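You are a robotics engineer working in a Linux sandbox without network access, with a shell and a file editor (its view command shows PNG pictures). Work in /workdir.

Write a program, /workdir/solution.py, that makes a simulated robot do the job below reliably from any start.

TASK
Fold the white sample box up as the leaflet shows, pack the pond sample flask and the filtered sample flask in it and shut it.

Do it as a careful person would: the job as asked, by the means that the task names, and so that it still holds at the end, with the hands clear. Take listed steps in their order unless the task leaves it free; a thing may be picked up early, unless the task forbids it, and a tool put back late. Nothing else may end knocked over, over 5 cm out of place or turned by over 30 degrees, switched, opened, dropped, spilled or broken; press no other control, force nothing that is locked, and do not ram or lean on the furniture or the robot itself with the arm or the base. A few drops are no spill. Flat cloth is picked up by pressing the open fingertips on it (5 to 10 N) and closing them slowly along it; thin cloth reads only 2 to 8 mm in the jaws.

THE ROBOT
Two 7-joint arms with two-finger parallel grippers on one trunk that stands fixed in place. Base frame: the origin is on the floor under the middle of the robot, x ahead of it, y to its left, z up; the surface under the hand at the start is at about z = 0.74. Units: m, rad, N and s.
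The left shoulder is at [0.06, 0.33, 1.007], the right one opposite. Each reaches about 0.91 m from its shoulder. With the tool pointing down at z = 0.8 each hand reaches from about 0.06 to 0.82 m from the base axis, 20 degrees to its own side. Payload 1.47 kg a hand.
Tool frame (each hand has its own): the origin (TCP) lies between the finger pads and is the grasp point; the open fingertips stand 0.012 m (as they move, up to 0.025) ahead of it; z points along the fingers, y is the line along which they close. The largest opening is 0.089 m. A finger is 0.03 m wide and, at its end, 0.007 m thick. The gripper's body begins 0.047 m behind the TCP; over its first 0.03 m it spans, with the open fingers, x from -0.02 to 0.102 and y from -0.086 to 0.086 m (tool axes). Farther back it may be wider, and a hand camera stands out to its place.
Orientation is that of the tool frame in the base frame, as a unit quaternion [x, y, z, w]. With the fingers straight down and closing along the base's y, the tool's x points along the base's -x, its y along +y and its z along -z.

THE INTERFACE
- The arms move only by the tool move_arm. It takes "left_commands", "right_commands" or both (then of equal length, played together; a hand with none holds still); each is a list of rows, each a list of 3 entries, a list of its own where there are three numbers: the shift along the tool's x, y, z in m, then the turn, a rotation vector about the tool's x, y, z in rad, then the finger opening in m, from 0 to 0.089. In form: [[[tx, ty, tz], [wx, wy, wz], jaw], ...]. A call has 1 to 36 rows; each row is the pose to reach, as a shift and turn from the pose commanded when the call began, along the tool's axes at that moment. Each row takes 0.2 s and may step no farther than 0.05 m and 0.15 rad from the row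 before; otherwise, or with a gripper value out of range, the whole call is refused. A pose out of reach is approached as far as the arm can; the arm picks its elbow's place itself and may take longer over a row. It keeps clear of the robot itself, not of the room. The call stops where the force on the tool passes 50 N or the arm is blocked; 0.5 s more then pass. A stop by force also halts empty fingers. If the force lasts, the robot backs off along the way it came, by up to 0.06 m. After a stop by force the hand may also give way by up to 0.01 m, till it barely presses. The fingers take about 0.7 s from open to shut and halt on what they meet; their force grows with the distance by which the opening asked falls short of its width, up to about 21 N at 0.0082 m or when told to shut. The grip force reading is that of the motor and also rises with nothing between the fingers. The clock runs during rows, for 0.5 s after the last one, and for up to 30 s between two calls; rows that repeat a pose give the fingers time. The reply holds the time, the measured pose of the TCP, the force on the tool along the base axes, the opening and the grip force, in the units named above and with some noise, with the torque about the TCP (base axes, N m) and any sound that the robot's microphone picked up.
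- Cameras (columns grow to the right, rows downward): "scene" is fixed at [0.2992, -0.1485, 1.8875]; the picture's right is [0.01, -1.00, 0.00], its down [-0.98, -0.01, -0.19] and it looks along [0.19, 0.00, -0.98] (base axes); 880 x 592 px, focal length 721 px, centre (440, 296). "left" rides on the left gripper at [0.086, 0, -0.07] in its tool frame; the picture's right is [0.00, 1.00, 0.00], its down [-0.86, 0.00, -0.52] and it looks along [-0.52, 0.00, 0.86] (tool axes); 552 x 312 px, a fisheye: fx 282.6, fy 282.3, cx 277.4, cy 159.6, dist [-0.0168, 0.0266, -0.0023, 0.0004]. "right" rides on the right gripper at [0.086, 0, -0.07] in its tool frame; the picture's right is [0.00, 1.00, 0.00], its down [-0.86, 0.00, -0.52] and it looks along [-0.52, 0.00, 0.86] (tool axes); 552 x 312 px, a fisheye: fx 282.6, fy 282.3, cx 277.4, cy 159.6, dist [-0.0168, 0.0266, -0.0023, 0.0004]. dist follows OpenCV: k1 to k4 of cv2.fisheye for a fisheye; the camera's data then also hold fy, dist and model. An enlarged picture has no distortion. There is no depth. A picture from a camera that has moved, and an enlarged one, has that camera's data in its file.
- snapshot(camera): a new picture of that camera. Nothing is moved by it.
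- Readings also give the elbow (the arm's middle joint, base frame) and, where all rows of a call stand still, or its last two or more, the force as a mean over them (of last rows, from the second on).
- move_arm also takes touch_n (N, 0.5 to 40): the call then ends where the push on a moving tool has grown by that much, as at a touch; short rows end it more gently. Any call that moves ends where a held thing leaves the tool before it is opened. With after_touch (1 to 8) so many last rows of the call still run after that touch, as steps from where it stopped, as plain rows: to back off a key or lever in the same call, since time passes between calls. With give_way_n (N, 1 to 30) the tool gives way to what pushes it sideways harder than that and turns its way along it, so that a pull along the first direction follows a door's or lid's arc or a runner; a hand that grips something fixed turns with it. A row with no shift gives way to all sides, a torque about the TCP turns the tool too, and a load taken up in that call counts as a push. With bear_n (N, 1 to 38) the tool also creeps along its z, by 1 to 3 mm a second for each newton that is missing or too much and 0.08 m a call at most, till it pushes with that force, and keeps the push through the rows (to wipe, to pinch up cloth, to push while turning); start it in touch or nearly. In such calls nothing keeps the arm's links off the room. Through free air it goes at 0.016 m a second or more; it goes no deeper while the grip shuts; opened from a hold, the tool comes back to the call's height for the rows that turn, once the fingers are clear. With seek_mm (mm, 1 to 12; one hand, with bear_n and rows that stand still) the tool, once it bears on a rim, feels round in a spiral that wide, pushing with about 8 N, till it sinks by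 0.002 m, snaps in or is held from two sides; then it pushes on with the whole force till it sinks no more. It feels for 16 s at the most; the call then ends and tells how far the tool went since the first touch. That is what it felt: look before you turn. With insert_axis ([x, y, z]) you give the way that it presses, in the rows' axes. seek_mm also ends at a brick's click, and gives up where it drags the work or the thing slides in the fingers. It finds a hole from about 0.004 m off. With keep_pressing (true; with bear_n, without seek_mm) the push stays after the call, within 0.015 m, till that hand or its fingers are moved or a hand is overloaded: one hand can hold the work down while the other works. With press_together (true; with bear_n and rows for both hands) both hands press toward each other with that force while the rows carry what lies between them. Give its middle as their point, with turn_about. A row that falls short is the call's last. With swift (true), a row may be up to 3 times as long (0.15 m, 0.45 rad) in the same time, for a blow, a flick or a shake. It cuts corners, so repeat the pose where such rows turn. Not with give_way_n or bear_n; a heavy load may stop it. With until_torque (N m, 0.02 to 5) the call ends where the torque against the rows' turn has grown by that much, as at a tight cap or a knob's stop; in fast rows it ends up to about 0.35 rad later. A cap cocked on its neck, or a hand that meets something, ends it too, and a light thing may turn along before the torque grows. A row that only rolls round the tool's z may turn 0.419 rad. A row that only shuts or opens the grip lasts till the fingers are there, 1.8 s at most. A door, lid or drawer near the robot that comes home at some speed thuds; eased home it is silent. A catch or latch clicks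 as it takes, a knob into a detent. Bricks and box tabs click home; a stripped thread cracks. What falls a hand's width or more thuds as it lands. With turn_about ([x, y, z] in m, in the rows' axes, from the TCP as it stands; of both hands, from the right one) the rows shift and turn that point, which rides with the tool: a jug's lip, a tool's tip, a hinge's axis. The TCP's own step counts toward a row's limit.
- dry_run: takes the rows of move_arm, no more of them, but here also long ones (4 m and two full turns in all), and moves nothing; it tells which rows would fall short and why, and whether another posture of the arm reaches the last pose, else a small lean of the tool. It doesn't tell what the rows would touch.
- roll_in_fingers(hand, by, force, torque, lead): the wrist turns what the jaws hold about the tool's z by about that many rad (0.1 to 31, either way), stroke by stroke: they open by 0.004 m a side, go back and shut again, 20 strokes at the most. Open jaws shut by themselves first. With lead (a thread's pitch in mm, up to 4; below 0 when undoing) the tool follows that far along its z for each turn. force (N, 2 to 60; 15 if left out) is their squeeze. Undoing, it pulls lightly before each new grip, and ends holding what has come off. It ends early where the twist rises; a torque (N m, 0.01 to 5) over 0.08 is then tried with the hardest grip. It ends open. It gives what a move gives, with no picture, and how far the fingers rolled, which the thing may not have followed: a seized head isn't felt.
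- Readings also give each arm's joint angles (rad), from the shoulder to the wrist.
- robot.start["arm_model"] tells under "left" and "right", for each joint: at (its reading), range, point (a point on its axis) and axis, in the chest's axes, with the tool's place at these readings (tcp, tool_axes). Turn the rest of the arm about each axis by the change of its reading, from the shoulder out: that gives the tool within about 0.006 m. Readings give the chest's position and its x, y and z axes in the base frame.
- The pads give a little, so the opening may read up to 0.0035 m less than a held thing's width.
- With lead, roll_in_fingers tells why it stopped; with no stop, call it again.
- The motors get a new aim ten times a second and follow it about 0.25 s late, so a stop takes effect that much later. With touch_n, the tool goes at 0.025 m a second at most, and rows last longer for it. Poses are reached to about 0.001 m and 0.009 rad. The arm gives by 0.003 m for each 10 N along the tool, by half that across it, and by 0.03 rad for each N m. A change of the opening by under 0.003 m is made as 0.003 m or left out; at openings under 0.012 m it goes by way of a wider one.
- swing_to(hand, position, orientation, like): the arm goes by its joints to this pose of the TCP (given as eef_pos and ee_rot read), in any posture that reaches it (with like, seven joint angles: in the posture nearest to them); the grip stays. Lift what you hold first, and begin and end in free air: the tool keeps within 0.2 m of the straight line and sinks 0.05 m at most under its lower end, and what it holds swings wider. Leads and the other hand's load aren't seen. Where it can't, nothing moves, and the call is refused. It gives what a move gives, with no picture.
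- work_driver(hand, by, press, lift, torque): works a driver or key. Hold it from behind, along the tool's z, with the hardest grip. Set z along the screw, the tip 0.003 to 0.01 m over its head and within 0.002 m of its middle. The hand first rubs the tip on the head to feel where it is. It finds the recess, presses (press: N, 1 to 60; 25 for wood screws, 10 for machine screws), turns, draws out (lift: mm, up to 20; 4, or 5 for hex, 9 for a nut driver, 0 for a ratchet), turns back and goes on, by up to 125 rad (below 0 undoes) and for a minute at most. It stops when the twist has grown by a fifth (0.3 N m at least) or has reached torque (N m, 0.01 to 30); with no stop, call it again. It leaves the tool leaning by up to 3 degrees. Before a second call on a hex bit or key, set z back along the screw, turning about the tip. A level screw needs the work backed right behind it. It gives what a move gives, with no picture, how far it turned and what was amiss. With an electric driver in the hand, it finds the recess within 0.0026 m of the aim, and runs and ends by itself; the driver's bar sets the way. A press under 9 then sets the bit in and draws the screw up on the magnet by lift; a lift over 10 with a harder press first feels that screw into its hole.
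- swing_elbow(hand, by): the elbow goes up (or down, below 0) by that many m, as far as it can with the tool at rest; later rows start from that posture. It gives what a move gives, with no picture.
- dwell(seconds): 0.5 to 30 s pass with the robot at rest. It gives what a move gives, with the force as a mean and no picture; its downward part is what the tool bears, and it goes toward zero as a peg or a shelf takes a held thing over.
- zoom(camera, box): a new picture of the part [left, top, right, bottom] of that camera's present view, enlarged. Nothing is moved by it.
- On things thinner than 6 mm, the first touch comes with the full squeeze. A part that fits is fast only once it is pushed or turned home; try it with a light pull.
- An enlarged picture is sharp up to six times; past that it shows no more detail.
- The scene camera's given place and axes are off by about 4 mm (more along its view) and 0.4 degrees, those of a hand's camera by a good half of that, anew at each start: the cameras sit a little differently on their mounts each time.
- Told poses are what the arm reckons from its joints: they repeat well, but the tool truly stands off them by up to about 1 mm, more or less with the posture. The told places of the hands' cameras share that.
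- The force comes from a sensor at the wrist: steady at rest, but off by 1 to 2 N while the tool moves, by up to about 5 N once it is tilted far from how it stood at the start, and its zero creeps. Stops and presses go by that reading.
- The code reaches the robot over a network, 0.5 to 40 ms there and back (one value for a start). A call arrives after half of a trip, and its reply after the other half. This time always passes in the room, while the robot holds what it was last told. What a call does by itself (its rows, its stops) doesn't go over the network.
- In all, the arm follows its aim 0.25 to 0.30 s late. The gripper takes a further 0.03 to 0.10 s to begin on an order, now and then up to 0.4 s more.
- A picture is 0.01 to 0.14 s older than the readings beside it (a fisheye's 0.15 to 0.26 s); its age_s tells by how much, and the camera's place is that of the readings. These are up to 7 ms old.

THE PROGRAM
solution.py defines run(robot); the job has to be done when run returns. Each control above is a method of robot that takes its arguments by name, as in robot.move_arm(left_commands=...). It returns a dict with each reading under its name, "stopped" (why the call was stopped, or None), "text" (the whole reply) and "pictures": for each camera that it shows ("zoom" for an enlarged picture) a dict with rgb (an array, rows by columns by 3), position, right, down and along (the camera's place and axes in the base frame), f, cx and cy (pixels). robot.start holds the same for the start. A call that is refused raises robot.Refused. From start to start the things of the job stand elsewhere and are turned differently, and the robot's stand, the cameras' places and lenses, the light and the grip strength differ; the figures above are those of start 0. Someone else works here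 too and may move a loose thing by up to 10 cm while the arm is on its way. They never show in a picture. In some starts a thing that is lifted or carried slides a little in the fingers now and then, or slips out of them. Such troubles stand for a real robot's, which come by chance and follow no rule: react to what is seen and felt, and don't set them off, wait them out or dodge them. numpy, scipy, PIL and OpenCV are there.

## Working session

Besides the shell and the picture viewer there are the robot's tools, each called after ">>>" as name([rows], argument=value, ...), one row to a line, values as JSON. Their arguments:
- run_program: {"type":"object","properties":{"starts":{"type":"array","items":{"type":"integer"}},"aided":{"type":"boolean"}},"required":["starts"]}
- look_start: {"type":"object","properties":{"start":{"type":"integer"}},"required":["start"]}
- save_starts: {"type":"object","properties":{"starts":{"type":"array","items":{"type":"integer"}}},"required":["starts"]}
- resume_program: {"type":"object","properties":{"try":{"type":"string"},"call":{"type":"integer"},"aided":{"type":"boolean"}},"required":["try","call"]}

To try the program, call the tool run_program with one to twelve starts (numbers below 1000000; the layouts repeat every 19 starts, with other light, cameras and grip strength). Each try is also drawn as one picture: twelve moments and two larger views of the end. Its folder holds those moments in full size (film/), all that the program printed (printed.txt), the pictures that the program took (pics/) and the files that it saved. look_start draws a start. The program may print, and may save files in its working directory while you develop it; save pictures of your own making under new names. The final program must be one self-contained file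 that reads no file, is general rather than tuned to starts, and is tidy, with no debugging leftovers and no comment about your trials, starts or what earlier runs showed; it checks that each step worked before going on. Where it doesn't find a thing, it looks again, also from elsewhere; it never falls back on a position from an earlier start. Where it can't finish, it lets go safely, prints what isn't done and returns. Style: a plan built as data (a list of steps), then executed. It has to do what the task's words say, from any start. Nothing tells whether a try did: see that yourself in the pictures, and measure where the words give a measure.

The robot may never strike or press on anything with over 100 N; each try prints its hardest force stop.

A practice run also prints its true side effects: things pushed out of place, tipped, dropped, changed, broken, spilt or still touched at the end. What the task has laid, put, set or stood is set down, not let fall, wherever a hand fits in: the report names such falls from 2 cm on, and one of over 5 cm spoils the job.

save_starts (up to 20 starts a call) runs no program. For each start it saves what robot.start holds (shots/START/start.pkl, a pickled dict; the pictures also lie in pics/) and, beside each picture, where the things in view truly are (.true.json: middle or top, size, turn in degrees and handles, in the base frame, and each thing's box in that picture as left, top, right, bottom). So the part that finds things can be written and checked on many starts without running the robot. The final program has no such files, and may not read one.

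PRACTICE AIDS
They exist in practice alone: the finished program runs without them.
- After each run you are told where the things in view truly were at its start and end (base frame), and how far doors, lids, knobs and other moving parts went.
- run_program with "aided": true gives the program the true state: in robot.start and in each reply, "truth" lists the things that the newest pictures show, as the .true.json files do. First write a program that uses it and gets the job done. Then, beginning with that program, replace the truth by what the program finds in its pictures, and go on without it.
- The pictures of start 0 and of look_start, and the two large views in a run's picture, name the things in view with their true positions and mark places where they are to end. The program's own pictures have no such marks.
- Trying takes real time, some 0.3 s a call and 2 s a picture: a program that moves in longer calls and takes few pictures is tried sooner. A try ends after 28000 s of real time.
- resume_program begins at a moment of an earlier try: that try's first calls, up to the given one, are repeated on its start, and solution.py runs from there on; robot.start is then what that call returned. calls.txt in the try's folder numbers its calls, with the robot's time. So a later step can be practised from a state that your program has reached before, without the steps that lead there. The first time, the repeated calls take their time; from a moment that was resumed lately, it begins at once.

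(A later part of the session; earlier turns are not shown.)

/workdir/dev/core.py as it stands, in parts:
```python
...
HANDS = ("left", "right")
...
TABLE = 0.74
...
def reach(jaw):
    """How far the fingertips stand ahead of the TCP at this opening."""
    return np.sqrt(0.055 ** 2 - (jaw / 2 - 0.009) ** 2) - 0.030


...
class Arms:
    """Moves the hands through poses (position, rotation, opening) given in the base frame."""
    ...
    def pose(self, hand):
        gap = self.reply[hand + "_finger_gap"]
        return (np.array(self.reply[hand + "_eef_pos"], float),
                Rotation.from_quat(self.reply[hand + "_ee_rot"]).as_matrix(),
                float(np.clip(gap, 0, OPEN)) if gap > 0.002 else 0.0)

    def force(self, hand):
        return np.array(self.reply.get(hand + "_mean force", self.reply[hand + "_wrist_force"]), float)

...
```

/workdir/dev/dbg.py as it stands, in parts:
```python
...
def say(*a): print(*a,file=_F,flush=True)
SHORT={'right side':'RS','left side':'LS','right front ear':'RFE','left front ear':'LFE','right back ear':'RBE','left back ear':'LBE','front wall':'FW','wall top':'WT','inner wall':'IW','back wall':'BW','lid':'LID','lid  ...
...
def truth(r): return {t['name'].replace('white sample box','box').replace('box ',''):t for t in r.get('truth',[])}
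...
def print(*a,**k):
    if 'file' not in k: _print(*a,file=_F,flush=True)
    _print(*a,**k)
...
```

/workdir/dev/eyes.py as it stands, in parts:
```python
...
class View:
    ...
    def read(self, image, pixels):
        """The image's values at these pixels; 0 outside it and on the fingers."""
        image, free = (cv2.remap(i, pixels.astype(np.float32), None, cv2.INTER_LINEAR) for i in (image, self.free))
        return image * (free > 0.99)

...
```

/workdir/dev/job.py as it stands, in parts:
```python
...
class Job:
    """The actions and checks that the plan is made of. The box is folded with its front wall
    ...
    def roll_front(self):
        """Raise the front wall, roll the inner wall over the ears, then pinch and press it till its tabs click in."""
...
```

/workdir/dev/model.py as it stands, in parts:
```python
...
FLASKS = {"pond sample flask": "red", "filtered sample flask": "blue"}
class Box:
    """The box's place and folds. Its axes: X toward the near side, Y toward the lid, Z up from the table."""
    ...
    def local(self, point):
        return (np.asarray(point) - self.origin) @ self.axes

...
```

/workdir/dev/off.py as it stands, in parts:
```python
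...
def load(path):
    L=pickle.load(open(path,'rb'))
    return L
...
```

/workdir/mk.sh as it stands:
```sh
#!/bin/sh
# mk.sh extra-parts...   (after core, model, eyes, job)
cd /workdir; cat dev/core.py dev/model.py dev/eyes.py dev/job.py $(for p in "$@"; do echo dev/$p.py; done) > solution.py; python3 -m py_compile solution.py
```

>>> run_program(starts=[3,7,8,11,13,15], aided=true)

```text
start 3: the program ran to its end; ended at 675 s after 347 calls; force stops 0; side effects: none; picture: runs/051_start3/film.png
truly, at the start (base frame, m): white sample box middle [0.537, -0.103, 0.741], turned 142.0 degrees; pond sample flask middle [0.625, 0.149, 0.749], turned -161.0 degrees; white sample box inside top [0.536, -0.105, 0.743], turned 142.0 degrees; filtered sample flask middle [0.412, 0.081, 0.749], turned 90.0 degrees; white sample box back wall middle [0.474, -0.183, 0.741], turned to -0.0 degrees (shut 90.0, open 0.0); white sample box right back ear middle [0.385, -0.109, 0.741], turned to 0.0 degrees (shut 90.0, open 0.0); white sample box lid middle [0.415, -0.259, 0.741], turned to -0.0 degrees (shut 90.0, open 0.0); white sample box right lid wing middle [0.331, -0.197, 0.741], turned to 0.0 degrees (shut 90.0, open 0.0); white sample box right side middle [0.445, -0.032, 0.741], turned to -0.0 degrees (shut 90.0, open 0.0); white sample box left back ear middle [0.568, -0.252, 0.741], turned to 0.0 degrees (shut 90.0, open 0.0); white sample box left lid wing middle [0.495, -0.325, 0.741], turned to 0.0 degrees (shut 90.0, open 0.0); white sample box left side middle [0.628, -0.175, 0.741], turned to -0.0 degrees (shut 90.0, open 0.0); white sample box lid flap middle [0.358, -0.33, 0.741], turned to -0.0 degrees (shut 90.0, open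 0.0); white sample box front wall middle [0.599, -0.024, 0.741], turned to -0.0 degrees (shut 90.0, open 0.0); white sample box right front ear middle [0.506, 0.045, 0.741], turned to -0.0 degrees (shut 90.0, open 0.0); white sample box wall top middle [0.619, 0.002, 0.741], turned to -0.0 degrees (shut 90.0, open 0.0)
truly, at the end (base frame, m): white sample box middle [0.462, -0.19, 0.742], turned 180.0 degrees; pond sample flask middle [0.625, 0.149, 0.749], turned -161.0 degrees; white sample box inside top [0.462, -0.191, 0.743], turned 180.0 degrees; filtered sample flask middle [0.413, 0.157, 0.749], turned 0.0 degrees; white sample box wall top middle [0.462, -0.121, 0.801], turned to 89.4 degrees (shut 90.0, open 0.0); white sample box inner wall middle [0.462, -0.125, 0.771], turned to 89.9 degrees (shut 90.0, open 0.0); white sample box front wall middle [0.462, -0.118, 0.771], turned to 89.5 degrees (shut 90.0, open 0.0); white sample box right front ear middle [0.404, -0.121, 0.771], turned to 89.6 degrees (shut 90.0, open 0.0); white sample box left front ear middle [0.519, -0.121, 0.771], turned to 89.6 degrees (shut 90.0, open 0.0); white sample box right side middle [0.375, -0.189, 0.771], turned to 89.3 degrees (shut 90.0, open 0.0); white sample box left side middle [0.549, -0.19, 0.771], turned to 89.3 degrees (shut 90.0, open 0.0); white sample box lid flap middle [0.461, -0.478, 0.742], turned to 0.1 degrees (shut 90.0, open 0.0); white sample box lid middle [0.461, -0.387, 0.741], turned to 0.1 degrees (shut 90.0, open 0.0); white sample box right back ear middle [0.404, -0.259, 0.771], turned to 86.5 degrees (shut 90.0, open 0.0); white sample box left back ear middle [0.519, -0.26, 0.771], turned to 85.1 degrees (shut 90.0, open 0.0); white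 sample box right lid wing middle [0.357, -0.39, 0.742], turned to 0.1 degrees (shut 90.0, open 0.0)
truly, parts that move: white sample box back wall turns from 90 (shut) to 0 (open) degrees: -0 at the start, -1.5 to 0.2 on the way, -0.1 at the end; white sample box right back ear turns from 90 (shut) to 0 (open) degrees: 0 at the start, -9.9 to 146.5 on the way, 86.5 at the end; white sample box lid turns from 90 (shut) to 0 (open) degrees: -0 at the start, -0.3 to 0.6 on the way, 0.1 at the end; white sample box right lid wing turns from 90 (shut) to 0 (open) degrees: 0 at the start, 0 to 0.2 on the way, 0.1 at the end; white sample box right side turns from 90 (shut) to 0 (open) degrees: -0 at the start, -0.1 to 139.6 on the way, 89.3 at the end; white sample box left back ear turns from 90 (shut) to 0 (open) degrees: 0 at the start, -14.9 to 144.7 on the way, 85.1 at the end; white sample box left lid wing turns from 90 (shut) to 0 (open) degrees: 0 at the start, 0 to 0.1 on the way, 0.1 at the end; white sample box left side turns from 90 (shut) to 0 (open) degrees: -0 at the start, -0 to 142 on the way, 89.3 at the end
Trying to fold the front wall up and latch it: the inner wall's tabs did not click into their slots.
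Trying to make room for the lid: a move was cut short (right hand out of reach, approached as far as the arm can).
Trying to make room for the lid: a move was cut short (right hand out of reach, approached as far as the arm can).
Trying to make room for the lid: a move was cut short (right hand out of reach, approached as far as the arm can).
Trying to make room for the lid: a move was cut short (right hand out of reach, approached as far as the arm can).
Stopped: it did not come about in 4 tries. Not done: make room for the lid; lift the flap; fold up the flap; lift the near wing; fold up the near wing; lift the far wing; fold up the far wing; lift the lid; fold up the back wall; pack the pond sample flask; pack the filtered sample flask; tuck in the wings and the flap and shut the lid.

start 7: the program ran to its end; ended at 527 s after 276 calls; force stops 0; side effects: none; picture: runs/051_start7/film.png
truly, at the start (base frame, m): white sample box middle [0.51, -0.201, 0.741], turned -152.0 degrees; pond sample flask middle [0.517, 0.107, 0.749], turned 128.0 degrees; white sample box inside top [0.51, -0.202, 0.743], turned -152.0 degrees; filtered sample flask middle [0.629, 0.042, 0.749], turned 58.0 degrees; white sample box inner wall middle [0.431, -0.054, 0.741], turned to -0.0 degrees (shut 90.0, open 0.0); white sample box right side middle [0.407, -0.256, 0.741], turned to -0.0 degrees (shut 90.0, open 0.0); white sample box wall top middle [0.446, -0.083, 0.741], turned to -0.0 degrees (shut 90.0, open 0.0); white sample box right front ear middle [0.361, -0.17, 0.741], turned to -0.0 degrees (shut 90.0, open 0.0); white sample box right back ear middle [0.453, -0.342, 0.741], turned to 0.0 degrees (shut 90.0, open 0.0); white sample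 box left front ear middle [0.566, -0.06, 0.741], turned to -0.0 degrees (shut 90.0, open 0.0); white sample box front wall middle [0.462, -0.112, 0.741], turned to -0.0 degrees (shut 90.0, open 0.0); white sample box back wall middle [0.557, -0.29, 0.741], turned to -0.0 degrees (shut 90.0, open 0.0); white sample box right lid wing middle [0.513, -0.427, 0.741], turned to 0.0 degrees (shut 90.0, open 0.0); white sample box left side middle [0.612, -0.146, 0.741], turned to -0.0 degrees (shut 90.0, open 0.0); white sample box lid middle [0.603, -0.375, 0.741], turned to -0.0 degrees (shut 90.0, open 0.0); white sample box left back ear middle [0.658, -0.232, 0.741], turned to 0.0 degrees (shut 90.0, open 0.0)
truly, at the end (base frame, m): white sample box middle [0.44, -0.11, 0.741], turned -180.0 degrees; pond sample flask middle [0.517, 0.107, 0.749], turned 128.0 degrees; white sample box inside top [0.44, -0.111, 0.743], turned -180.0 degrees; filtered sample flask middle [0.629, 0.042, 0.749], turned 58.0 degrees; white sample box wall top middle [0.44, -0.041, 0.801], turned to 80.2 degrees (shut 90.0, open 0.0); white sample box inner wall middle [0.44, -0.045, 0.773], turned to 99.0 degrees (shut 90.0, open 0.0); white sample box front wall middle [0.44, -0.038, 0.771], turned to 89.6 degrees (shut 90.0, open 0.0); white sample box right front ear middle [0.382, -0.041, 0.772], turned to 89.6 degrees (shut 90.0, open 0.0); white sample box left front ear middle [0.497, -0.041, 0.771], turned to 89.6 degrees (shut 90.0, open 0.0); white sample box left side middle [0.527, -0.109, 0.771], turned to 89.4 degrees (shut 90.0, open 0.0); white sample box right side middle [0.353, -0.11, 0.771], turned to 88.9 degrees (shut 90.0, open 0.0); white sample box lid flap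 middle [0.441, -0.398, 0.742], turned to 0.1 degrees (shut 90.0, open 0.0); white sample box right back ear middle [0.383, -0.18, 0.772], turned to 86.6 degrees (shut 90.0, open 0.0); white sample box left back ear middle [0.498, -0.179, 0.771], turned to 86.6 degrees (shut 90.0, open 0.0); white sample box lid middle [0.441, -0.307, 0.742], turned to -0.0 degrees (shut 90.0, open 0.0); white sample box right lid wing middle [0.337, -0.31, 0.742], turned to 0.1 degrees (shut 90.0, open 0.0)
truly, parts that move: white sample box inner wall turns from 90 (shut) to 0 (open) degrees: -0 at the start, -0 to 125.2 on the way, 99 at the end; white sample box right side turns from 90 (shut) to 0 (open) degrees: -0 at the start, -0.1 to 140.3 on the way, 88.9 at the end; white sample box wall top turns from 90 (shut) to 0 (open) degrees: -0 at the start, -0.6 to 81.5 on the way, 80.2 at the end; white sample box right front ear turns from 90 (shut) to 0 (open) degrees: -0 at the start, -11.3 to 146.7 on the way, 89.6 at the end; white sample box right back ear turns from 90 (shut) to 0 (open) degrees: 0 at the start, -11.2 to 146.6 on the way, 86.6 at the end; white sample box left front ear turns from 90 (shut) to 0 (open) degrees: -0 at the start, -13.2 to 145.3 on the way, 89.6 at the end; white sample box front wall turns from 90 (shut) to 0 (open) degrees: -0 at the start, -0.1 to 90.5 on the way, 89.6 at the end; white sample box back wall turns from 90 (shut) to 0 (open) degrees: -0 at the start, -1.6 to 0.2 on the way, 0 at the end
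Trying to make room for the lid: a move was cut short (right hand out of reach, approached as far as the arm can).
Trying to make room for the lid: a move was cut short (right hand out of reach, approached as far as the arm can).
Trying to make room for the lid: a move was cut short (right hand out of reach, approached as far as the arm can).
Trying to make room for the lid: a move was cut short (right hand out of reach, approached as far as the arm can).
Stopped: it did not come about in 4 tries. Not done: make room for the lid; lift the flap; fold up the flap; lift the near wing; fold up the near wing; lift the far wing; fold up the far wing; lift the lid; fold up the back wall; pack the pond sample flask; pack the filtered sample flask; tuck in the wings and the flap and shut the lid.

start 8: the program ran to its end; ended at 740 s after 402 calls; force stops 0; side effects: none; picture: runs/051_start8/film.png
truly, at the start (base frame, m): white sample box middle [0.537, 0.027, 0.741], turned -168.0 degrees; pond sample flask middle [0.729, 0.17, 0.749], turned -31.0 degrees; white sample box inside top [0.537, 0.025, 0.743], turned -168.0 degrees; filtered sample flask middle [0.769, 0.263, 0.749], turned 21.0 degrees; white sample box inner wall middle [0.503, 0.19, 0.741], turned to -0.0 degrees (shut 90.0, open 0.0); white sample box wall top middle [0.51, 0.158, 0.741], turned to -0.0 degrees (shut 90.0, open 0.0); white sample box right front ear middle [0.403, 0.099, 0.741], turned to -0.0 degrees (shut 90.0, open 0.0); white sample box right back ear middle [0.443, -0.092, 0.741], turned to 0.0 degrees (shut 90.0, open 0.0); white sample box front wall middle [0.516, 0.126, 0.741], turned to -0.0 degrees (shut 90.0, open 0.0); white sample box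 right side middle [0.423, 0.003, 0.741], turned to -0.0 degrees (shut 90.0, open 0.0); white sample box right lid wing middle [0.475, -0.191, 0.741], turned to 0.0 degrees (shut 90.0, open 0.0); white sample box back wall middle [0.557, -0.072, 0.741], turned to -0.0 degrees (shut 90.0, open 0.0); white sample box left front ear middle [0.631, 0.146, 0.741], turned to -0.0 degrees (shut 90.0, open 0.0); white sample box lid middle [0.577, -0.166, 0.741], turned to -0.0 degrees (shut 90.0, open 0.0); white sample box lid flap middle [0.595, -0.256, 0.741], turned to -0.0 degrees (shut 90.0, open 0.0); white sample box left side middle [0.65, 0.05, 0.741], turned to -0.0 degrees (shut 90.0, open 0.0)
truly, at the end (base frame, m): white sample box middle [0.507, -0.16, 0.742], turned 179.0 degrees; pond sample flask middle [0.729, 0.17, 0.749], turned -31.0 degrees; white sample box inside top [0.507, -0.161, 0.743], turned 179.0 degrees; filtered sample flask middle [0.769, 0.263, 0.749], turned 21.0 degrees; white sample box wall top middle [0.508, -0.091, 0.801], turned to 88.7 degrees (shut 90.0, open 0.0); white sample box inner wall middle [0.508, -0.095, 0.772], turned to 90.6 degrees (shut 90.0, open 0.0); white sample box front wall middle [0.508, -0.088, 0.771], turned to 89.5 degrees (shut 90.0, open 0.0); white sample box right front ear middle [0.45, -0.091, 0.771], turned to 89.6 degrees (shut 90.0, open 0.0); white sample box left front ear middle [0.565, -0.092, 0.771], turned to 89.6 degrees (shut 90.0, open 0.0); white sample box right side middle [0.42, -0.159, 0.771], turned to 89.2 degrees (shut 90.0, open 0.0); white sample box left side middle [0.594, -0.161, 0.771], turned to 89.6 degrees (shut 90.0, open 0.0); white sample box right back ear middle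 [0.448, -0.229, 0.772], turned to 86.6 degrees (shut 90.0, open 0.0); white sample box lid flap middle [0.503, -0.448, 0.742], turned to 0.0 degrees (shut 90.0, open 0.0); white sample box left back ear middle [0.563, -0.23, 0.771], turned to 87.3 degrees (shut 90.0, open 0.0); white sample box lid middle [0.504, -0.357, 0.741], turned to 0.1 degrees (shut 90.0, open 0.0); white sample box back wall middle [0.505, -0.261, 0.742], turned to -0.1 degrees (shut 90.0, open 0.0)
truly, parts that move: white sample box inner wall turns from 90 (shut) to 0 (open) degrees: -0 at the start, -0 to 125 on the way, 90.6 at the end; white sample box wall top turns from 90 (shut) to 0 (open) degrees: -0 at the start, -0.3 to 90.1 on the way, 88.7 at the end; white sample box right front ear turns from 90 (shut) to 0 (open) degrees: -0 at the start, -10.3 to 147 on the way, 89.6 at the end; white sample box right back ear turns from 90 (shut) to 0 (open) degrees: 0 at the start, -10.3 to 146.8 on the way, 86.6 at the end; white sample box front wall turns from 90 (shut) to 0 (open) degrees: -0 at the start, -0.3 to 90.6 on the way, 89.5 at the end; white sample box right side turns from 90 (shut) to 0 (open) degrees: -0 at the start, -0.2 to 139.8 on the way, 89.2 at the end; white sample box right lid wing turns from 90 (shut) to 0 (open) degrees: 0 at the start, -0.1 to 0.2 on the way, 0.1 at the end; white sample box back wall turns from 90 (shut) to 0 (open) degrees: -0 at the start, -1.3 to 0.2 on the way, -0.1 at the end
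Trying to find the box and the flasks: the filtered sample flask is not to be seen.
Trying to fold the front wall up and latch it: the inner wall's tabs did not click into their slots.
Trying to make room for the lid: a move was cut short (right hand out of reach, approached as far as the arm can).
Trying to make room for the lid: a move was cut short (right hand out of reach, approached as far as the arm can).
Trying to make room for the lid: a move was cut short (right hand out of reach, approached as far as the arm can).
Trying to make room for the lid: a move was cut short (right hand out of reach, approached as far as the arm can).
Stopped: it did not come about in 4 tries. Not done: make room for the lid; lift the flap; fold up the flap; lift the near wing; fold up the near wing; lift the far wing; fold up the far wing; lift the lid; fold up the back wall; pack the pond sample flask; pack the filtered sample flask; tuck in the wings and the flap and shut the lid.

start 11: the program ran to its end; ended at 644 s after 320 calls; force stops 0; side effects: none; picture: runs/051_start11/film.png
truly, at the start (base frame, m): white sample box middle [0.531, -0.184, 0.741], turned -158.0 degrees; pond sample flask middle [0.422, 0.18, 0.749], turned 166.0 degrees; white sample box inside top [0.532, -0.186, 0.743], turned -158.0 degrees; filtered sample flask middle [0.645, 0.091, 0.749], turned -164.0 degrees; white sample box inner wall middle [0.468, -0.03, 0.741], turned to -0.0 degrees (shut 90.0, open 0.0); white sample box wall top middle [0.48, -0.06, 0.741], turned to -0.0 degrees (shut 90.0, open 0.0); white sample box right side middle [0.424, -0.229, 0.741], turned to -0.0 degrees (shut 90.0, open 0.0); white sample box right back ear middle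 [0.462, -0.319, 0.741], turned to 0.0 degrees (shut 90.0, open 0.0); white sample box right front ear middle [0.387, -0.138, 0.741], turned to -0.0 degrees (shut 90.0, open 0.0); white sample box front wall middle [0.493, -0.091, 0.741], turned to -0.0 degrees (shut 90.0, open 0.0); white sample box left front ear middle [0.601, -0.05, 0.741], turned to -0.0 degrees (shut 90.0, open 0.0); white sample box back wall middle [0.57, -0.278, 0.741], turned to -0.0 degrees (shut 90.0, open 0.0); white sample box right lid wing middle [0.512, -0.409, 0.741], turned to 0.0 degrees (shut 90.0, open 0.0); white sample box lid middle [0.607, -0.366, 0.741], turned to -0.0 degrees (shut 90.0, open 0.0); white sample box left side middle [0.639, -0.14, 0.741], turned to -0.0 degrees (shut 90.0, open 0.0); white sample box left back ear middle [0.676, -0.23, 0.741], turned to 0.0 degrees (shut 90.0, open 0.0)
truly, at the end (base frame, m): white sample box middle [0.46, -0.188, 0.742], turned 179.0 degrees; pond sample flask middle [0.422, 0.18, 0.749], turned 166.0 degrees; white sample box inside top [0.46, -0.19, 0.743], turned 179.0 degrees; filtered sample flask middle [0.645, 0.091, 0.749], turned -164.0 degrees; white sample box wall top middle [0.461, -0.12, 0.801], turned to 89.8 degrees (shut 90.0, open 0.0); white sample box inner wall middle [0.461, -0.123, 0.771], turned to 89.5 degrees (shut 90.0, open 0.0); white sample box front wall middle [0.461, -0.116, 0.771], turned to 89.5 degrees (shut 90.0, open 0.0); white sample box right front ear middle [0.403, -0.119, 0.771], turned to 89.6 degrees (shut 90.0, open 0.0); white sample box left front ear middle [0.518, -0.12, 0.771], turned to 89.6 degrees (shut 90.0, open 0.0); white sample box right side middle [0.373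, -0.187, 0.771], turned to 89.3 degrees (shut 90.0, open 0.0); white sample box left side middle [0.547, -0.189, 0.771], turned to 89.5 degrees (shut 90.0, open 0.0); white sample box lid flap middle [0.457, -0.477, 0.742], turned to 0.1 degrees (shut 90.0, open 0.0); white sample box right back ear middle [0.402, -0.255, 0.771], turned to 90.5 degrees (shut 90.0, open 0.0); white sample box lid middle [0.458, -0.385, 0.741], turned to 0.1 degrees (shut 90.0, open 0.0); white sample box left back ear middle [0.516, -0.259, 0.771], turned to 86.3 degrees (shut 90.0, open 0.0); white sample box left lid wing middle [0.562, -0.39, 0.742], turned to 0.1 degrees (shut 90.0, open 0.0)
truly, parts that move: white sample box inner wall turns from 90 (shut) to 0 (open) degrees: -0 at the start, -0 to 124.6 on the way, 89.5 at the end; white sample box wall top turns from 90 (shut) to 0 (open) degrees: -0 at the start, -0.3 to 91.1 on the way, 89.8 at the end; white sample box right side turns from 90 (shut) to 0 (open) degrees: -0 at the start, -0.1 to 140.4 on the way, 89.3 at the end; white sample box right back ear turns from 90 (shut) to 0 (open) degrees: 0 at the start, -11.6 to 152.8 on the way, 90.5 at the end; white sample box right front ear turns from 90 (shut) to 0 (open) degrees: -0 at the start, -11.7 to 146.1 on the way, 89.6 at the end; white sample box front wall turns from 90 (shut) to 0 (open) degrees: -0 at the start, -0.2 to 90.5 on the way, 89.5 at the end; white sample box left front ear turns from 90 (shut) to 0 (open) degrees: -0 at the start, -13 to 153.9 on the way, 89.6 at the end; white sample box back wall turns from 90 (shut) to 0 (open) degrees: -0 at the start, -3.7 to 0.2 on the way, -0.1 at the end
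Trying to fold the front wall up and latch it: the inner wall's tabs did not click into their slots.
Trying to make room for the lid: a move was cut short (right hand out of reach, approached as far as the arm can).
Trying to make room for the lid: a move was cut short (right hand out of reach, approached as far as the arm can).
Trying to make room for the lid: a move was cut short (right hand out of reach, approached as far as the arm can).
Trying to make room for the lid: a move was cut short (right hand out of reach, approached as far as the arm can).
Stopped: it did not come about in 4 tries. Not done: make room for the lid; lift the flap; fold up the flap; lift the near wing; fold up the near wing; lift the far wing; fold up the far wing; lift the lid; fold up the back wall; pack the pond sample flask; pack the filtered sample flask; tuck in the wings and the flap and shut the lid.

start 13: the program ran to its end; ended at 784 s after 361 calls; force stops 0; side effects: none; picture: runs/051_start13/film.png
truly, at the start (base frame, m): white sample box middle [0.59, -0.145, 0.741], turned -167.0 degrees; pond sample flask middle [0.466, 0.214, 0.749], turned 58.0 degrees; white sample box inside top [0.591, -0.147, 0.743], turned -167.0 degrees; filtered sample flask middle [0.707, 0.106, 0.749], turned -17.0 degrees; white sample box right side middle [0.477, -0.171, 0.741], turned to -0.0 degrees (shut 90.0, open 0.0); white sample box right back ear middle [0.498, -0.266, 0.741], turned to 0.0 degrees (shut 90.0, open 0.0); white sample box right front ear middle [0.456, -0.075, 0.741], turned to -0.0 degrees (shut 90.0, open 0.0); white sample box back wall middle [0.612, -0.244, 0.741], turned to -0.0 degrees (shut 90.0, open 0.0); white sample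 box right lid wing middle [0.533, -0.364, 0.741], turned to 0.0 degrees (shut 90.0, open 0.0); white sample box front wall middle [0.568, -0.046, 0.741], turned to -0.0 degrees (shut 90.0, open 0.0); white sample box inner wall middle [0.554, 0.017, 0.741], turned to -0.0 degrees (shut 90.0, open 0.0); white sample box wall top middle [0.561, -0.014, 0.741], turned to -0.0 degrees (shut 90.0, open 0.0); white sample box lid middle [0.633, -0.338, 0.741], turned to -0.0 degrees (shut 90.0, open 0.0); white sample box left side middle [0.704, -0.12, 0.741], turned to -0.0 degrees (shut 90.0, open 0.0); white sample box left back ear middle [0.725, -0.215, 0.741], turned to 0.0 degrees (shut 90.0, open 0.0); white sample box left front ear middle [0.682, -0.025, 0.741], turned to -0.0 degrees (shut 90.0, open 0.0)
truly, at the end (base frame, m): white sample box middle [0.521, -0.159, 0.741], turned -174.0 degrees; pond sample flask middle [0.466, 0.214, 0.749], turned 58.0 degrees; white sample box inside top [0.521, -0.161, 0.743], turned -174.0 degrees; filtered sample flask middle [0.707, 0.106, 0.749], turned -17.0 degrees; white sample box inner wall middle [0.513, -0.08, 0.804], turned to 69.3 degrees (shut 90.0, open 0.0); white sample box wall top middle [0.51, -0.052, 0.792], turned to 39.8 degrees (shut 90.0, open 0.0); white sample box left front ear middle [0.574, -0.084, 0.774], turned to 86.5 degrees (shut 90.0, open 0.0); white sample box front wall middle [0.512, -0.07, 0.765], turned to 51.9 degrees (shut 90.0, open 0.0); white sample box right front ear middle [0.454, -0.096, 0.774], turned to 87.3 degrees (shut 90.0, open 0.0); white sample box left side middle [0.61, -0.151, 0.771], turned to 84.2 degrees (shut 90.0, open 0.0); white sample box lid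 flap middle [0.549, -0.447, 0.742], turned to 0.3 degrees (shut 90.0, open 0.0); white sample box right side middle [0.432, -0.168, 0.771], turned to 83.7 degrees (shut 90.0, open 0.0); white sample box lid middle [0.54, -0.356, 0.742], turned to -0.0 degrees (shut 90.0, open 0.0); white sample box left back ear middle [0.588, -0.223, 0.774], turned to 85.9 degrees (shut 90.0, open 0.0); white sample box right back ear middle [0.468, -0.235, 0.774], turned to 86.3 degrees (shut 90.0, open 0.0); white sample box right lid wing middle [0.437, -0.369, 0.742], turned to 0.1 degrees (shut 90.0, open 0.0)
truly, parts that move: white sample box right side turns from 90 (shut) to 0 (open) degrees: -0 at the start, -0.2 to 140 on the way, 83.7 at the end; white sample box right back ear turns from 90 (shut) to 0 (open) degrees: 0 at the start, -10.7 to 147.3 on the way, 86.3 at the end; white sample box right front ear turns from 90 (shut) to 0 (open) degrees: -0 at the start, -10.8 to 147.5 on the way, 87.3 at the end; white sample box back wall turns from 90 (shut) to 0 (open) degrees: -0 at the start, -1.9 to 2 on the way, 0 at the end; white sample box right lid wing turns from 90 (shut) to 0 (open) degrees: 0 at the start, -0.1 to 0.2 on the way, 0.1 at the end; white sample box front wall turns from 90 (shut) to 0 (open) degrees: -0 at the start, -0.1 to 90.5 on the way, 51.9 at the end; white sample box inner wall turns from 90 (shut) to 0 (open) degrees: -0 at the start, -0 to 125.6 on the way, 69.3 at the end; white sample box wall top turns from 90 (shut) to 0 (open) degrees: -0 at the start, -0.6 to 69.1 on the way, 39.8 at the end
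Trying to fold the front wall up and latch it: the inner wall's tabs did not click into their slots.
Trying to fold the front wall up and latch it: the inner wall's tabs did not click into their slots.
Trying to fold the front wall up and latch it: the inner wall's tabs did not click into their slots.
Trying to fold the front wall up and latch it: the inner wall's tabs did not click into their slots.
Stopped: it did not come about in 4 tries. Not done: fold the front wall up and latch it; make room for the lid; lift the flap; fold up the flap; lift the near wing; fold up the near wing; lift the far wing; fold up the far wing; lift the lid; fold up the back wall; pack the pond sample flask; pack the filtered sample flask; tuck in the wings and the flap and shut the lid.

start 15: the program ran to its end; ended at 578 s after 309 calls; force stops 0; side effects: none; picture: runs/051_start15/film.png
truly, at the start (base frame, m): white sample box middle [0.538, -0.154, 0.741], turned 119.0 degrees; pond sample flask middle [0.417, 0.073, 0.749], turned 74.0 degrees; white sample box inside top [0.537, -0.155, 0.743], turned 119.0 degrees; filtered sample flask middle [0.535, 0.161, 0.749], turned 107.0 degrees; white sample box back wall middle [0.45, -0.203, 0.741], turned to -0.0 degrees (shut 90.0, open 0.0); white sample box lid middle [0.366, -0.25, 0.741], turned to -0.0 degrees (shut 90.0, open 0.0); white sample box left back ear middle [0.509, -0.303, 0.741], turned to 0.0 degrees (shut 90.0, open 0.0); white sample box left lid wing middle [0.414, -0.342, 0.741], turned to 0.0 degrees (shut 90.0, open 0.0); white sample box right back ear middle [0.397, -0.1, 0.741], turned to 0.0 degrees (shut 90.0, open 0.0); white sample box left side middle [0.595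, -0.255, 0.741], turned to -0.0 degrees (shut 90.0, open 0.0); white sample box right lid wing middle [0.312, -0.16, 0.741], turned to 0.0 degrees (shut 90.0, open 0.0); white sample box right side middle [0.482, -0.052, 0.741], turned to -0.0 degrees (shut 90.0, open 0.0); white sample box lid flap middle [0.286, -0.294, 0.741], turned to -0.0 degrees (shut 90.0, open 0.0); white sample box front wall middle [0.627, -0.105, 0.741], turned to -0.0 degrees (shut 90.0, open 0.0); white sample box left front ear middle [0.68, -0.208, 0.741], turned to -0.0 degrees (shut 90.0, open 0.0); white sample box wall top middle [0.656, -0.089, 0.741], turned to -0.0 degrees (shut 90.0, open 0.0)
truly, at the end (base frame, m): white sample box middle [0.45, -0.117, 0.741], turned -179.0 degrees; pond sample flask middle [0.421, 0.148, 0.749], turned 0.0 degrees; white sample box inside top [0.45, -0.119, 0.743], turned -179.0 degrees; filtered sample flask middle [0.535, 0.161, 0.749], turned 107.0 degrees; white sample box wall top middle [0.449, -0.049, 0.801], turned to 86.7 degrees (shut 90.0, open 0.0); white sample box inner wall middle [0.449, -0.053, 0.772], turned to 92.6 degrees (shut 90.0, open 0.0); white sample box front wall middle [0.449, -0.046, 0.771], turned to 89.5 degrees (shut 90.0, open 0.0); white sample box left front ear middle [0.506, -0.048, 0.771], turned to 89.6 degrees (shut 90.0, open 0.0); white sample box right front ear middle [0.392, -0.05, 0.771], turned to 89.6 degrees (shut 90.0, open 0.0); white sample box left side middle [0.536, -0.117, 0.771], turned to 89.9 degrees (shut 90.0, open 0.0); white sample box right side middle [0.363, -0.118, 0.771], turned to 89.1 degrees (shut 90.0, open 0.0); white sample box left back ear middle [0.508,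 -0.187, 0.771], turned to 86.8 degrees (shut 90.0, open 0.0); white sample box lid flap middle [0.453, -0.406, 0.742], turned to 0.1 degrees (shut 90.0, open 0.0); white sample box right back ear middle [0.393, -0.188, 0.771], turned to 86.6 degrees (shut 90.0, open 0.0); white sample box lid middle [0.452, -0.315, 0.742], turned to -0.0 degrees (shut 90.0, open 0.0); white sample box back wall middle [0.451, -0.219, 0.742], turned to 0.0 degrees (shut 90.0, open 0.0)
truly, parts that move: white sample box back wall turns from 90 (shut) to 0 (open) degrees: -0 at the start, -1.3 to 0.2 on the way, 0 at the end; white sample box lid turns from 90 (shut) to 0 (open) degrees: -0 at the start, -0.4 to 0.3 on the way, -0 at the end; white sample box left back ear turns from 90 (shut) to 0 (open) degrees: 0 at the start, -12.8 to 146.9 on the way, 86.8 at the end; white sample box left lid wing turns from 90 (shut) to 0 (open) degrees: 0 at the start, 0 to 0.1 on the way, 0.1 at the end; white sample box right back ear turns from 90 (shut) to 0 (open) degrees: 0 at the start, -13 to 146.7 on the way, 86.6 at the end; white sample box left side turns from 90 (shut) to 0 (open) degrees: -0 at the start, -0 to 141 on the way, 89.9 at the end; white sample box right lid wing turns from 90 (shut) to 0 (open) degrees: 0 at the start, 0 to 0.2 on the way, 0.1 at the end; white sample box right side turns from 90 (shut) to 0 (open) degrees: -0 at the start, -0.1 to 141.1 on the way, 89.1 at the end
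Trying to make room for the lid: a move was cut short (right hand out of reach, approached as far as the arm can).
Trying to make room for the lid: a move was cut short (right hand out of reach, approached as far as the arm can).
Trying to make room for the lid: a move was cut short (right hand out of reach, approached as far as the arm can).
Trying to make room for the lid: a move was cut short (right hand out of reach, approached as far as the arm can).
Stopped: it did not come about in 4 tries. Not done: make room for the lid; lift the flap; fold up the flap; lift the near wing; fold up the near wing; lift the far wing; fold up the far wing; lift the lid; fold up the back wall; pack the pond sample flask; pack the filtered sample flask; tuck in the wings and the flap and shut the lid.
```

```bash
cd /workdir; cat runs/051_start13/trace.txt | cut -c1-260; for s in 3 7 8 11 15; do echo == $s; grep -v "^\[.*[0-9] $" runs/051_start$s/trace.txt | grep -E "ERR|WRONG|heard|!!| no |stop:" | cut -c1-420 | awk '/stop:/{n++; if(n>1) next} {print}'; done
```

```text
[16s] #0 find the box and the flask @0.593,-0.146,193  ERR [ 2.9 -1.3] -0.5
[74s] #12 find the box and the flask @0.590,-0.146,193 
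[88s] #16 find the box and the flask @0.590,-0.146,193 
edge 0.386 {'pond': (array([0.466, 0.214]), 60), 'filt': (array([0.708, 0.106]), 342)} [array([0.9, 1.6, 2. ]), array([ 0.3, -0.7,  1.6])]
[117s] #18 lay the blank square at th @0.501,-0.161,180 
[148s] #20 lift the far side @0.503,-0.164,179 LS=24
   !! hands 11 mm apart at 17/18
[183s] #22 fold up the far side @0.504,-0.166,179 LS=83
[221s] #24 lift the near side @0.508,-0.168,179 RS=24
   !! hands 11 mm apart at 17/18
[255s] #26 fold up the near side @0.510,-0.171,180 RS=83
[320s] #28 turn in the front ears @0.511,-0.171,180 LS=79 RFE=89 LFE=88
[385s] #30 turn in the back ears @0.512,-0.172,180 RBE=88 LBE=88
[421s] #32 lift the inner wall @0.514,-0.173,180 IW=20
Trying to fold the front wall up and latch it: the inner wall's tabs did not click into their slots.
[512s] #34 fold the front wall up and @0.518,-0.181,181 LS=84 FW=52 WT=40 IW=74
[529s] #36 fold the front wall up and @0.505,-0.162,180 
Trying to fold the front wall up and latch it: the inner wall's tabs did not click into their slots.
[613s] #38 fold the front wall up and @0.510,-0.161,182 
Trying to fold the front wall up and latch it: the inner wall's tabs did not click into their slots.
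[698s] #40 fold the front wall up and @0.516,-0.160,184 
Trying to fold the front wall up and latch it: the inner wall's tabs did not click into their slots.
[784s] #42 fold the front wall up and @0.521,-0.160,186 
Stopped: it did not come about in 4 tries. Not done: fold the front wall up and latch it; make room for the lid; lift the flap; fold up the flap; lift the near wing; fold up the near wing; lift the far wing; fold up the far wing; lift the lid; fold up the back
== 3
[16s] #0 find the box and the flask @0.535,-0.102,143  ERR [-2.   0.7] 0.7
   !! hands 10 mm apart at 17/18
   !! hands 12 mm apart at 0/12
   !! hands 11 mm apart at 17/18
   !! hands 12 mm apart at 0/12
   heard click, click
[525s] #40 fold the front wall up and @0.471,-0.204,180 RS=89 LS=89 FW=81 WT=52 IW=94 WRONG FW 81 is 90, WT 52 is 87
   !! hands 11 mm apart at 0/4
   !! hands 2 mm apart at 8/9
   [632s] stop: ['right'] right hand out of reach, approached as far as the arm can [([0.972, 0.576, -0.141, 1.363, 0.094, 1.204, 2.431], [0.4633, -0.1508, 0.9285], [2.5, 12.2, -0.5]), ([2.169, -0.632, -1.728, 1.979, -0.675, 1.14, 2.295], [0.5456, -0.2059, 0.9086], [-3.4, -12.8, 0.5])]
   !! hands 1 mm apart at 0/4
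   !! hands 1 mm apart at 0/2
   !! hands 1 mm apart at 6/9
   !! hands 1 mm apart at 0/2
   !! hands 1 mm apart at 6/9
   !! hands 1 mm apart at 0/2
   !! hands 1 mm apart at 6/9
   !! hands 1 mm apart at 0/1
   !! hands 0 mm apart at 0/4
   !! hands 1 mm apart at 0/2
== 7
[16s] #0 find the box and the flask @0.510,-0.197,208  ERR [-0.3  4.4] 0.2
   !! hands 12 mm apart at 17/18
   heard click, click
   !! hands 1 mm apart at 13/14
   [488s] stop: ['right'] right hand out of reach, approached as far as the arm can [([0.374, 0.288, 0.503, 1.826, -0.157, 1.066, 2.508], [0.4241, -0.0649, 0.9293], [0.5, 0.0, -0.3]), ([-0.361, 0.588, 0.869, 2.007, -0.609, 0.834, 2.426], [0.5273, -0.109, 0.7998], [-0.2, -1.4, 3.8])]
   !! hands 1 mm apart at 0/4
   !! hands 1 mm apart at 0/2
   !! hands 1 mm apart at 7/12
   !! hands 3 mm apart at 0/2
   !! hands 1 mm apart at 9/10
   !! hands 1 mm apart at 0/4
   !! hands 0 mm apart at 0/2
   !! hands 1 mm apart at 9/10
   !! hands 1 mm apart at 0/2
== 8
   #15 no filtered sample flask [0.769, 0.263, 0.749]
   #16 no filtered sample flask [0.769, 0.263, 0.749]
   #17 no filtered sample flask [0.769, 0.263, 0.749]
   #18 no filtered sample flask [0.769, 0.263, 0.749]
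   #36 no filtered sample flask [0.769, 0.263, 0.749]
   #37 FLASK ERR filtered sample flask [0.764  0.2613 0.74  ] 24 [0.769, 0.263, 0.749] 21.0 0
   !! hands 10 mm apart at 17/18
   !! hands 11 mm apart at 17/18
   heard click, click
[584s] #56 fold the front wall up and @0.520,-0.171,180 RS=89 LS=88 FW=82 WT=49 IW=96 WRONG FW 82 is 90, WT 49 is 85
   !! hands 11 mm apart at 0/4
   !! hands 1 mm apart at 9/10
   [698s] stop: ['right'] right hand out of reach, approached as far as the arm can [([1.07, 0.686, -0.41, 1.229, 0.278, 1.279, 2.26], [0.5062, -0.1358, 0.9297], [2.0, 8.9, -0.4]), ([2.402, -0.628, -1.934, 1.806, -0.63, 1.159, 2.258], [0.5853, -0.1934, 0.91], [-2.0, -9.2, 1.3])]
   !! hands 1 mm apart at 0/2
   !! hands 1 mm apart at 7/10
   !! hands 3 mm apart at 0/2
   !! hands 0 mm apart at 7/10
   !! hands 1 mm apart at 0/2
   !! hands 1 mm apart at 9/10
   !! hands 1 mm apart at 0/2
== 11
[16s] #0 find the box and the flask @0.535,-0.185,203  ERR [ 3.7 -1.5] 0.5
   !! hands 11 mm apart at 17/18
   !! hands 12 mm apart at 17/18
   heard click, click
[491s] #34 fold the front wall up and @0.474,-0.204,180 RS=88 LS=89 FW=82 WT=51 IW=93 WRONG FW 82 is 90, WT 51 is 85
   !! hands 10 mm apart at 0/4
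   !! hands 1 mm apart at 6/9
   [597s] stop: ['right'] right hand out of reach, approached as far as the arm can [([1.007, 0.572, -0.19, 1.374, 0.126, 1.197, 2.41], [0.462, -0.1509, 0.9292], [3.7, 13.3, -0.9]), ([2.159, -0.644, -1.712, 1.981, -0.679, 1.147, 2.309], [0.5441, -0.2054, 0.9098], [-3.8, -12.2, -0.3])]
   !! hands 0 mm apart at 3/4
   !! hands 1 mm apart at 0/2
   !! hands 1 mm apart at 8/9
   !! hands 1 mm apart at 3/4
   !! hands 1 mm apart at 0/2
   !! hands 0 mm apart at 8/9
   !! hands 1 mm apart at 0/4
   !! hands 2 mm apart at 0/2
   !! hands 1 mm apart at 8/9
   !! hands 1 mm apart at 0/1
   !! hands 0 mm apart at 3/4
   !! hands 1 mm apart at 0/2
== 15
   !! hands 12 mm apart at 17/18
   !! hands 12 mm apart at 17/18
   heard click, click
   !! hands 1 mm apart at 9/14
   [541s] stop: ['right'] right hand out of reach, approached as far as the arm can [([0.182, 0.445, 0.709, 1.679, -0.311, 1.131, 2.546], [0.4663, -0.0672, 0.93], [0.1, 0.3, -0.1]), ([-0.714, 1.232, 1.463, 1.932, -1.288, 1.349, 2.731], [0.5363, -0.1186, 0.8007], [0.1, -2.0, 2.8])]
   !! hands 0 mm apart at 0/4
   !! hands 1 mm apart at 0/2
   !! hands 1 mm apart at 8/11
   !! hands 1 mm apart at 0/2
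   !! hands 1 mm apart at 9/10
   !! hands 1 mm apart at 3/4
   !! hands 2 mm apart at 0/2
   !! hands 1 mm apart at 7/10
   !! hands 1 mm apart at 0/2
```

```bash
cd /workdir && grep -n "snapshot" runs/051_start13/calls.txt | sed -n '33,34p' | cut -c1-100; grep -n "snapshot" runs/051_start3/calls.txt | sed -n '39,40p' | cut -c1-100; cat >> dev/dbg.py <<'E'
def resumed(robot,path,index):
    import re as _re
    L=pickle.load(open(f'/workdir/runs/{path}/log.pkl','rb')); j=Job(robot); t=open(f'/workdir/runs/{path}/trace.txt').read()
    j.edge=float(_re.search(r'edge ([.\d]+)',t).group(1)); j.box=Box(*[p for p in L[:index+2] if 'seen' in p][-1]['seen'])
    j.eyes.mounts={p['hand']:p['mount'] for p in L[:index+2]}
    for p in L[:index+2]:
        for t in p['truth'] or []:
            if t['name'] in FLASKS: j.flasks[t['name']]=np.r_[t['centre'][:2],TABLE],t['yaw']
    return j
def show(job,tag,names=('FW','WT','IW'),zoom=False):
    a=job.arms; r=a.robot.snapshot(camera='scene'); T=truth(r); b=job.box
    s=f"[{a.reply['time']:.0f}s] {tag} "+' '.join(f"{v}={T[k]['now']:.0f}" for k,v in SHORT.items() if k in T and v in names)
    if 'box' in T: s+=f" box{(b.local(T['box']['centre'])[:2]*1000).round().astype(int)}"
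    for h in HANDS:
        p,R,j=a.pose(h); s+=f" {h[0]}: F{(b.axes.T@a.force(h)).round().astype(int)} tip{(b.local(p+R[:,2]*reach(j))*1000).round().astype(int)} j{j*1000:.1f}"
    say(s)
E
cat > dev/t8.py <<'E'
_follow=Arms.follow
def run(robot):
    j=resumed(robot,'051_start13',32)
    def follow(self,ways,**kw):
        _follow(self,ways,**kw); show(j,f"{''.join(h[0] for h in ways)}{max(map(len,ways.values()))}")
    Arms.follow=follow
    try: j.roll_front()
    except Trouble as e: print(e)
    robot.snapshot(camera='left'); robot.snapshot(camera='right')
E
./mk.sh dbg t8; sed -n 1,3p runs/051_start13/calls.txt | cut -c1-150
```

```text
219:219 421.4 s snapshot
220:220 421.4 s snapshot
246:246 456.9 s snapshot
247:247 457.0 s snapshot
1 5.4 s swing_to
2 10.6 s swing_to
3 13.2 s move_arm
```

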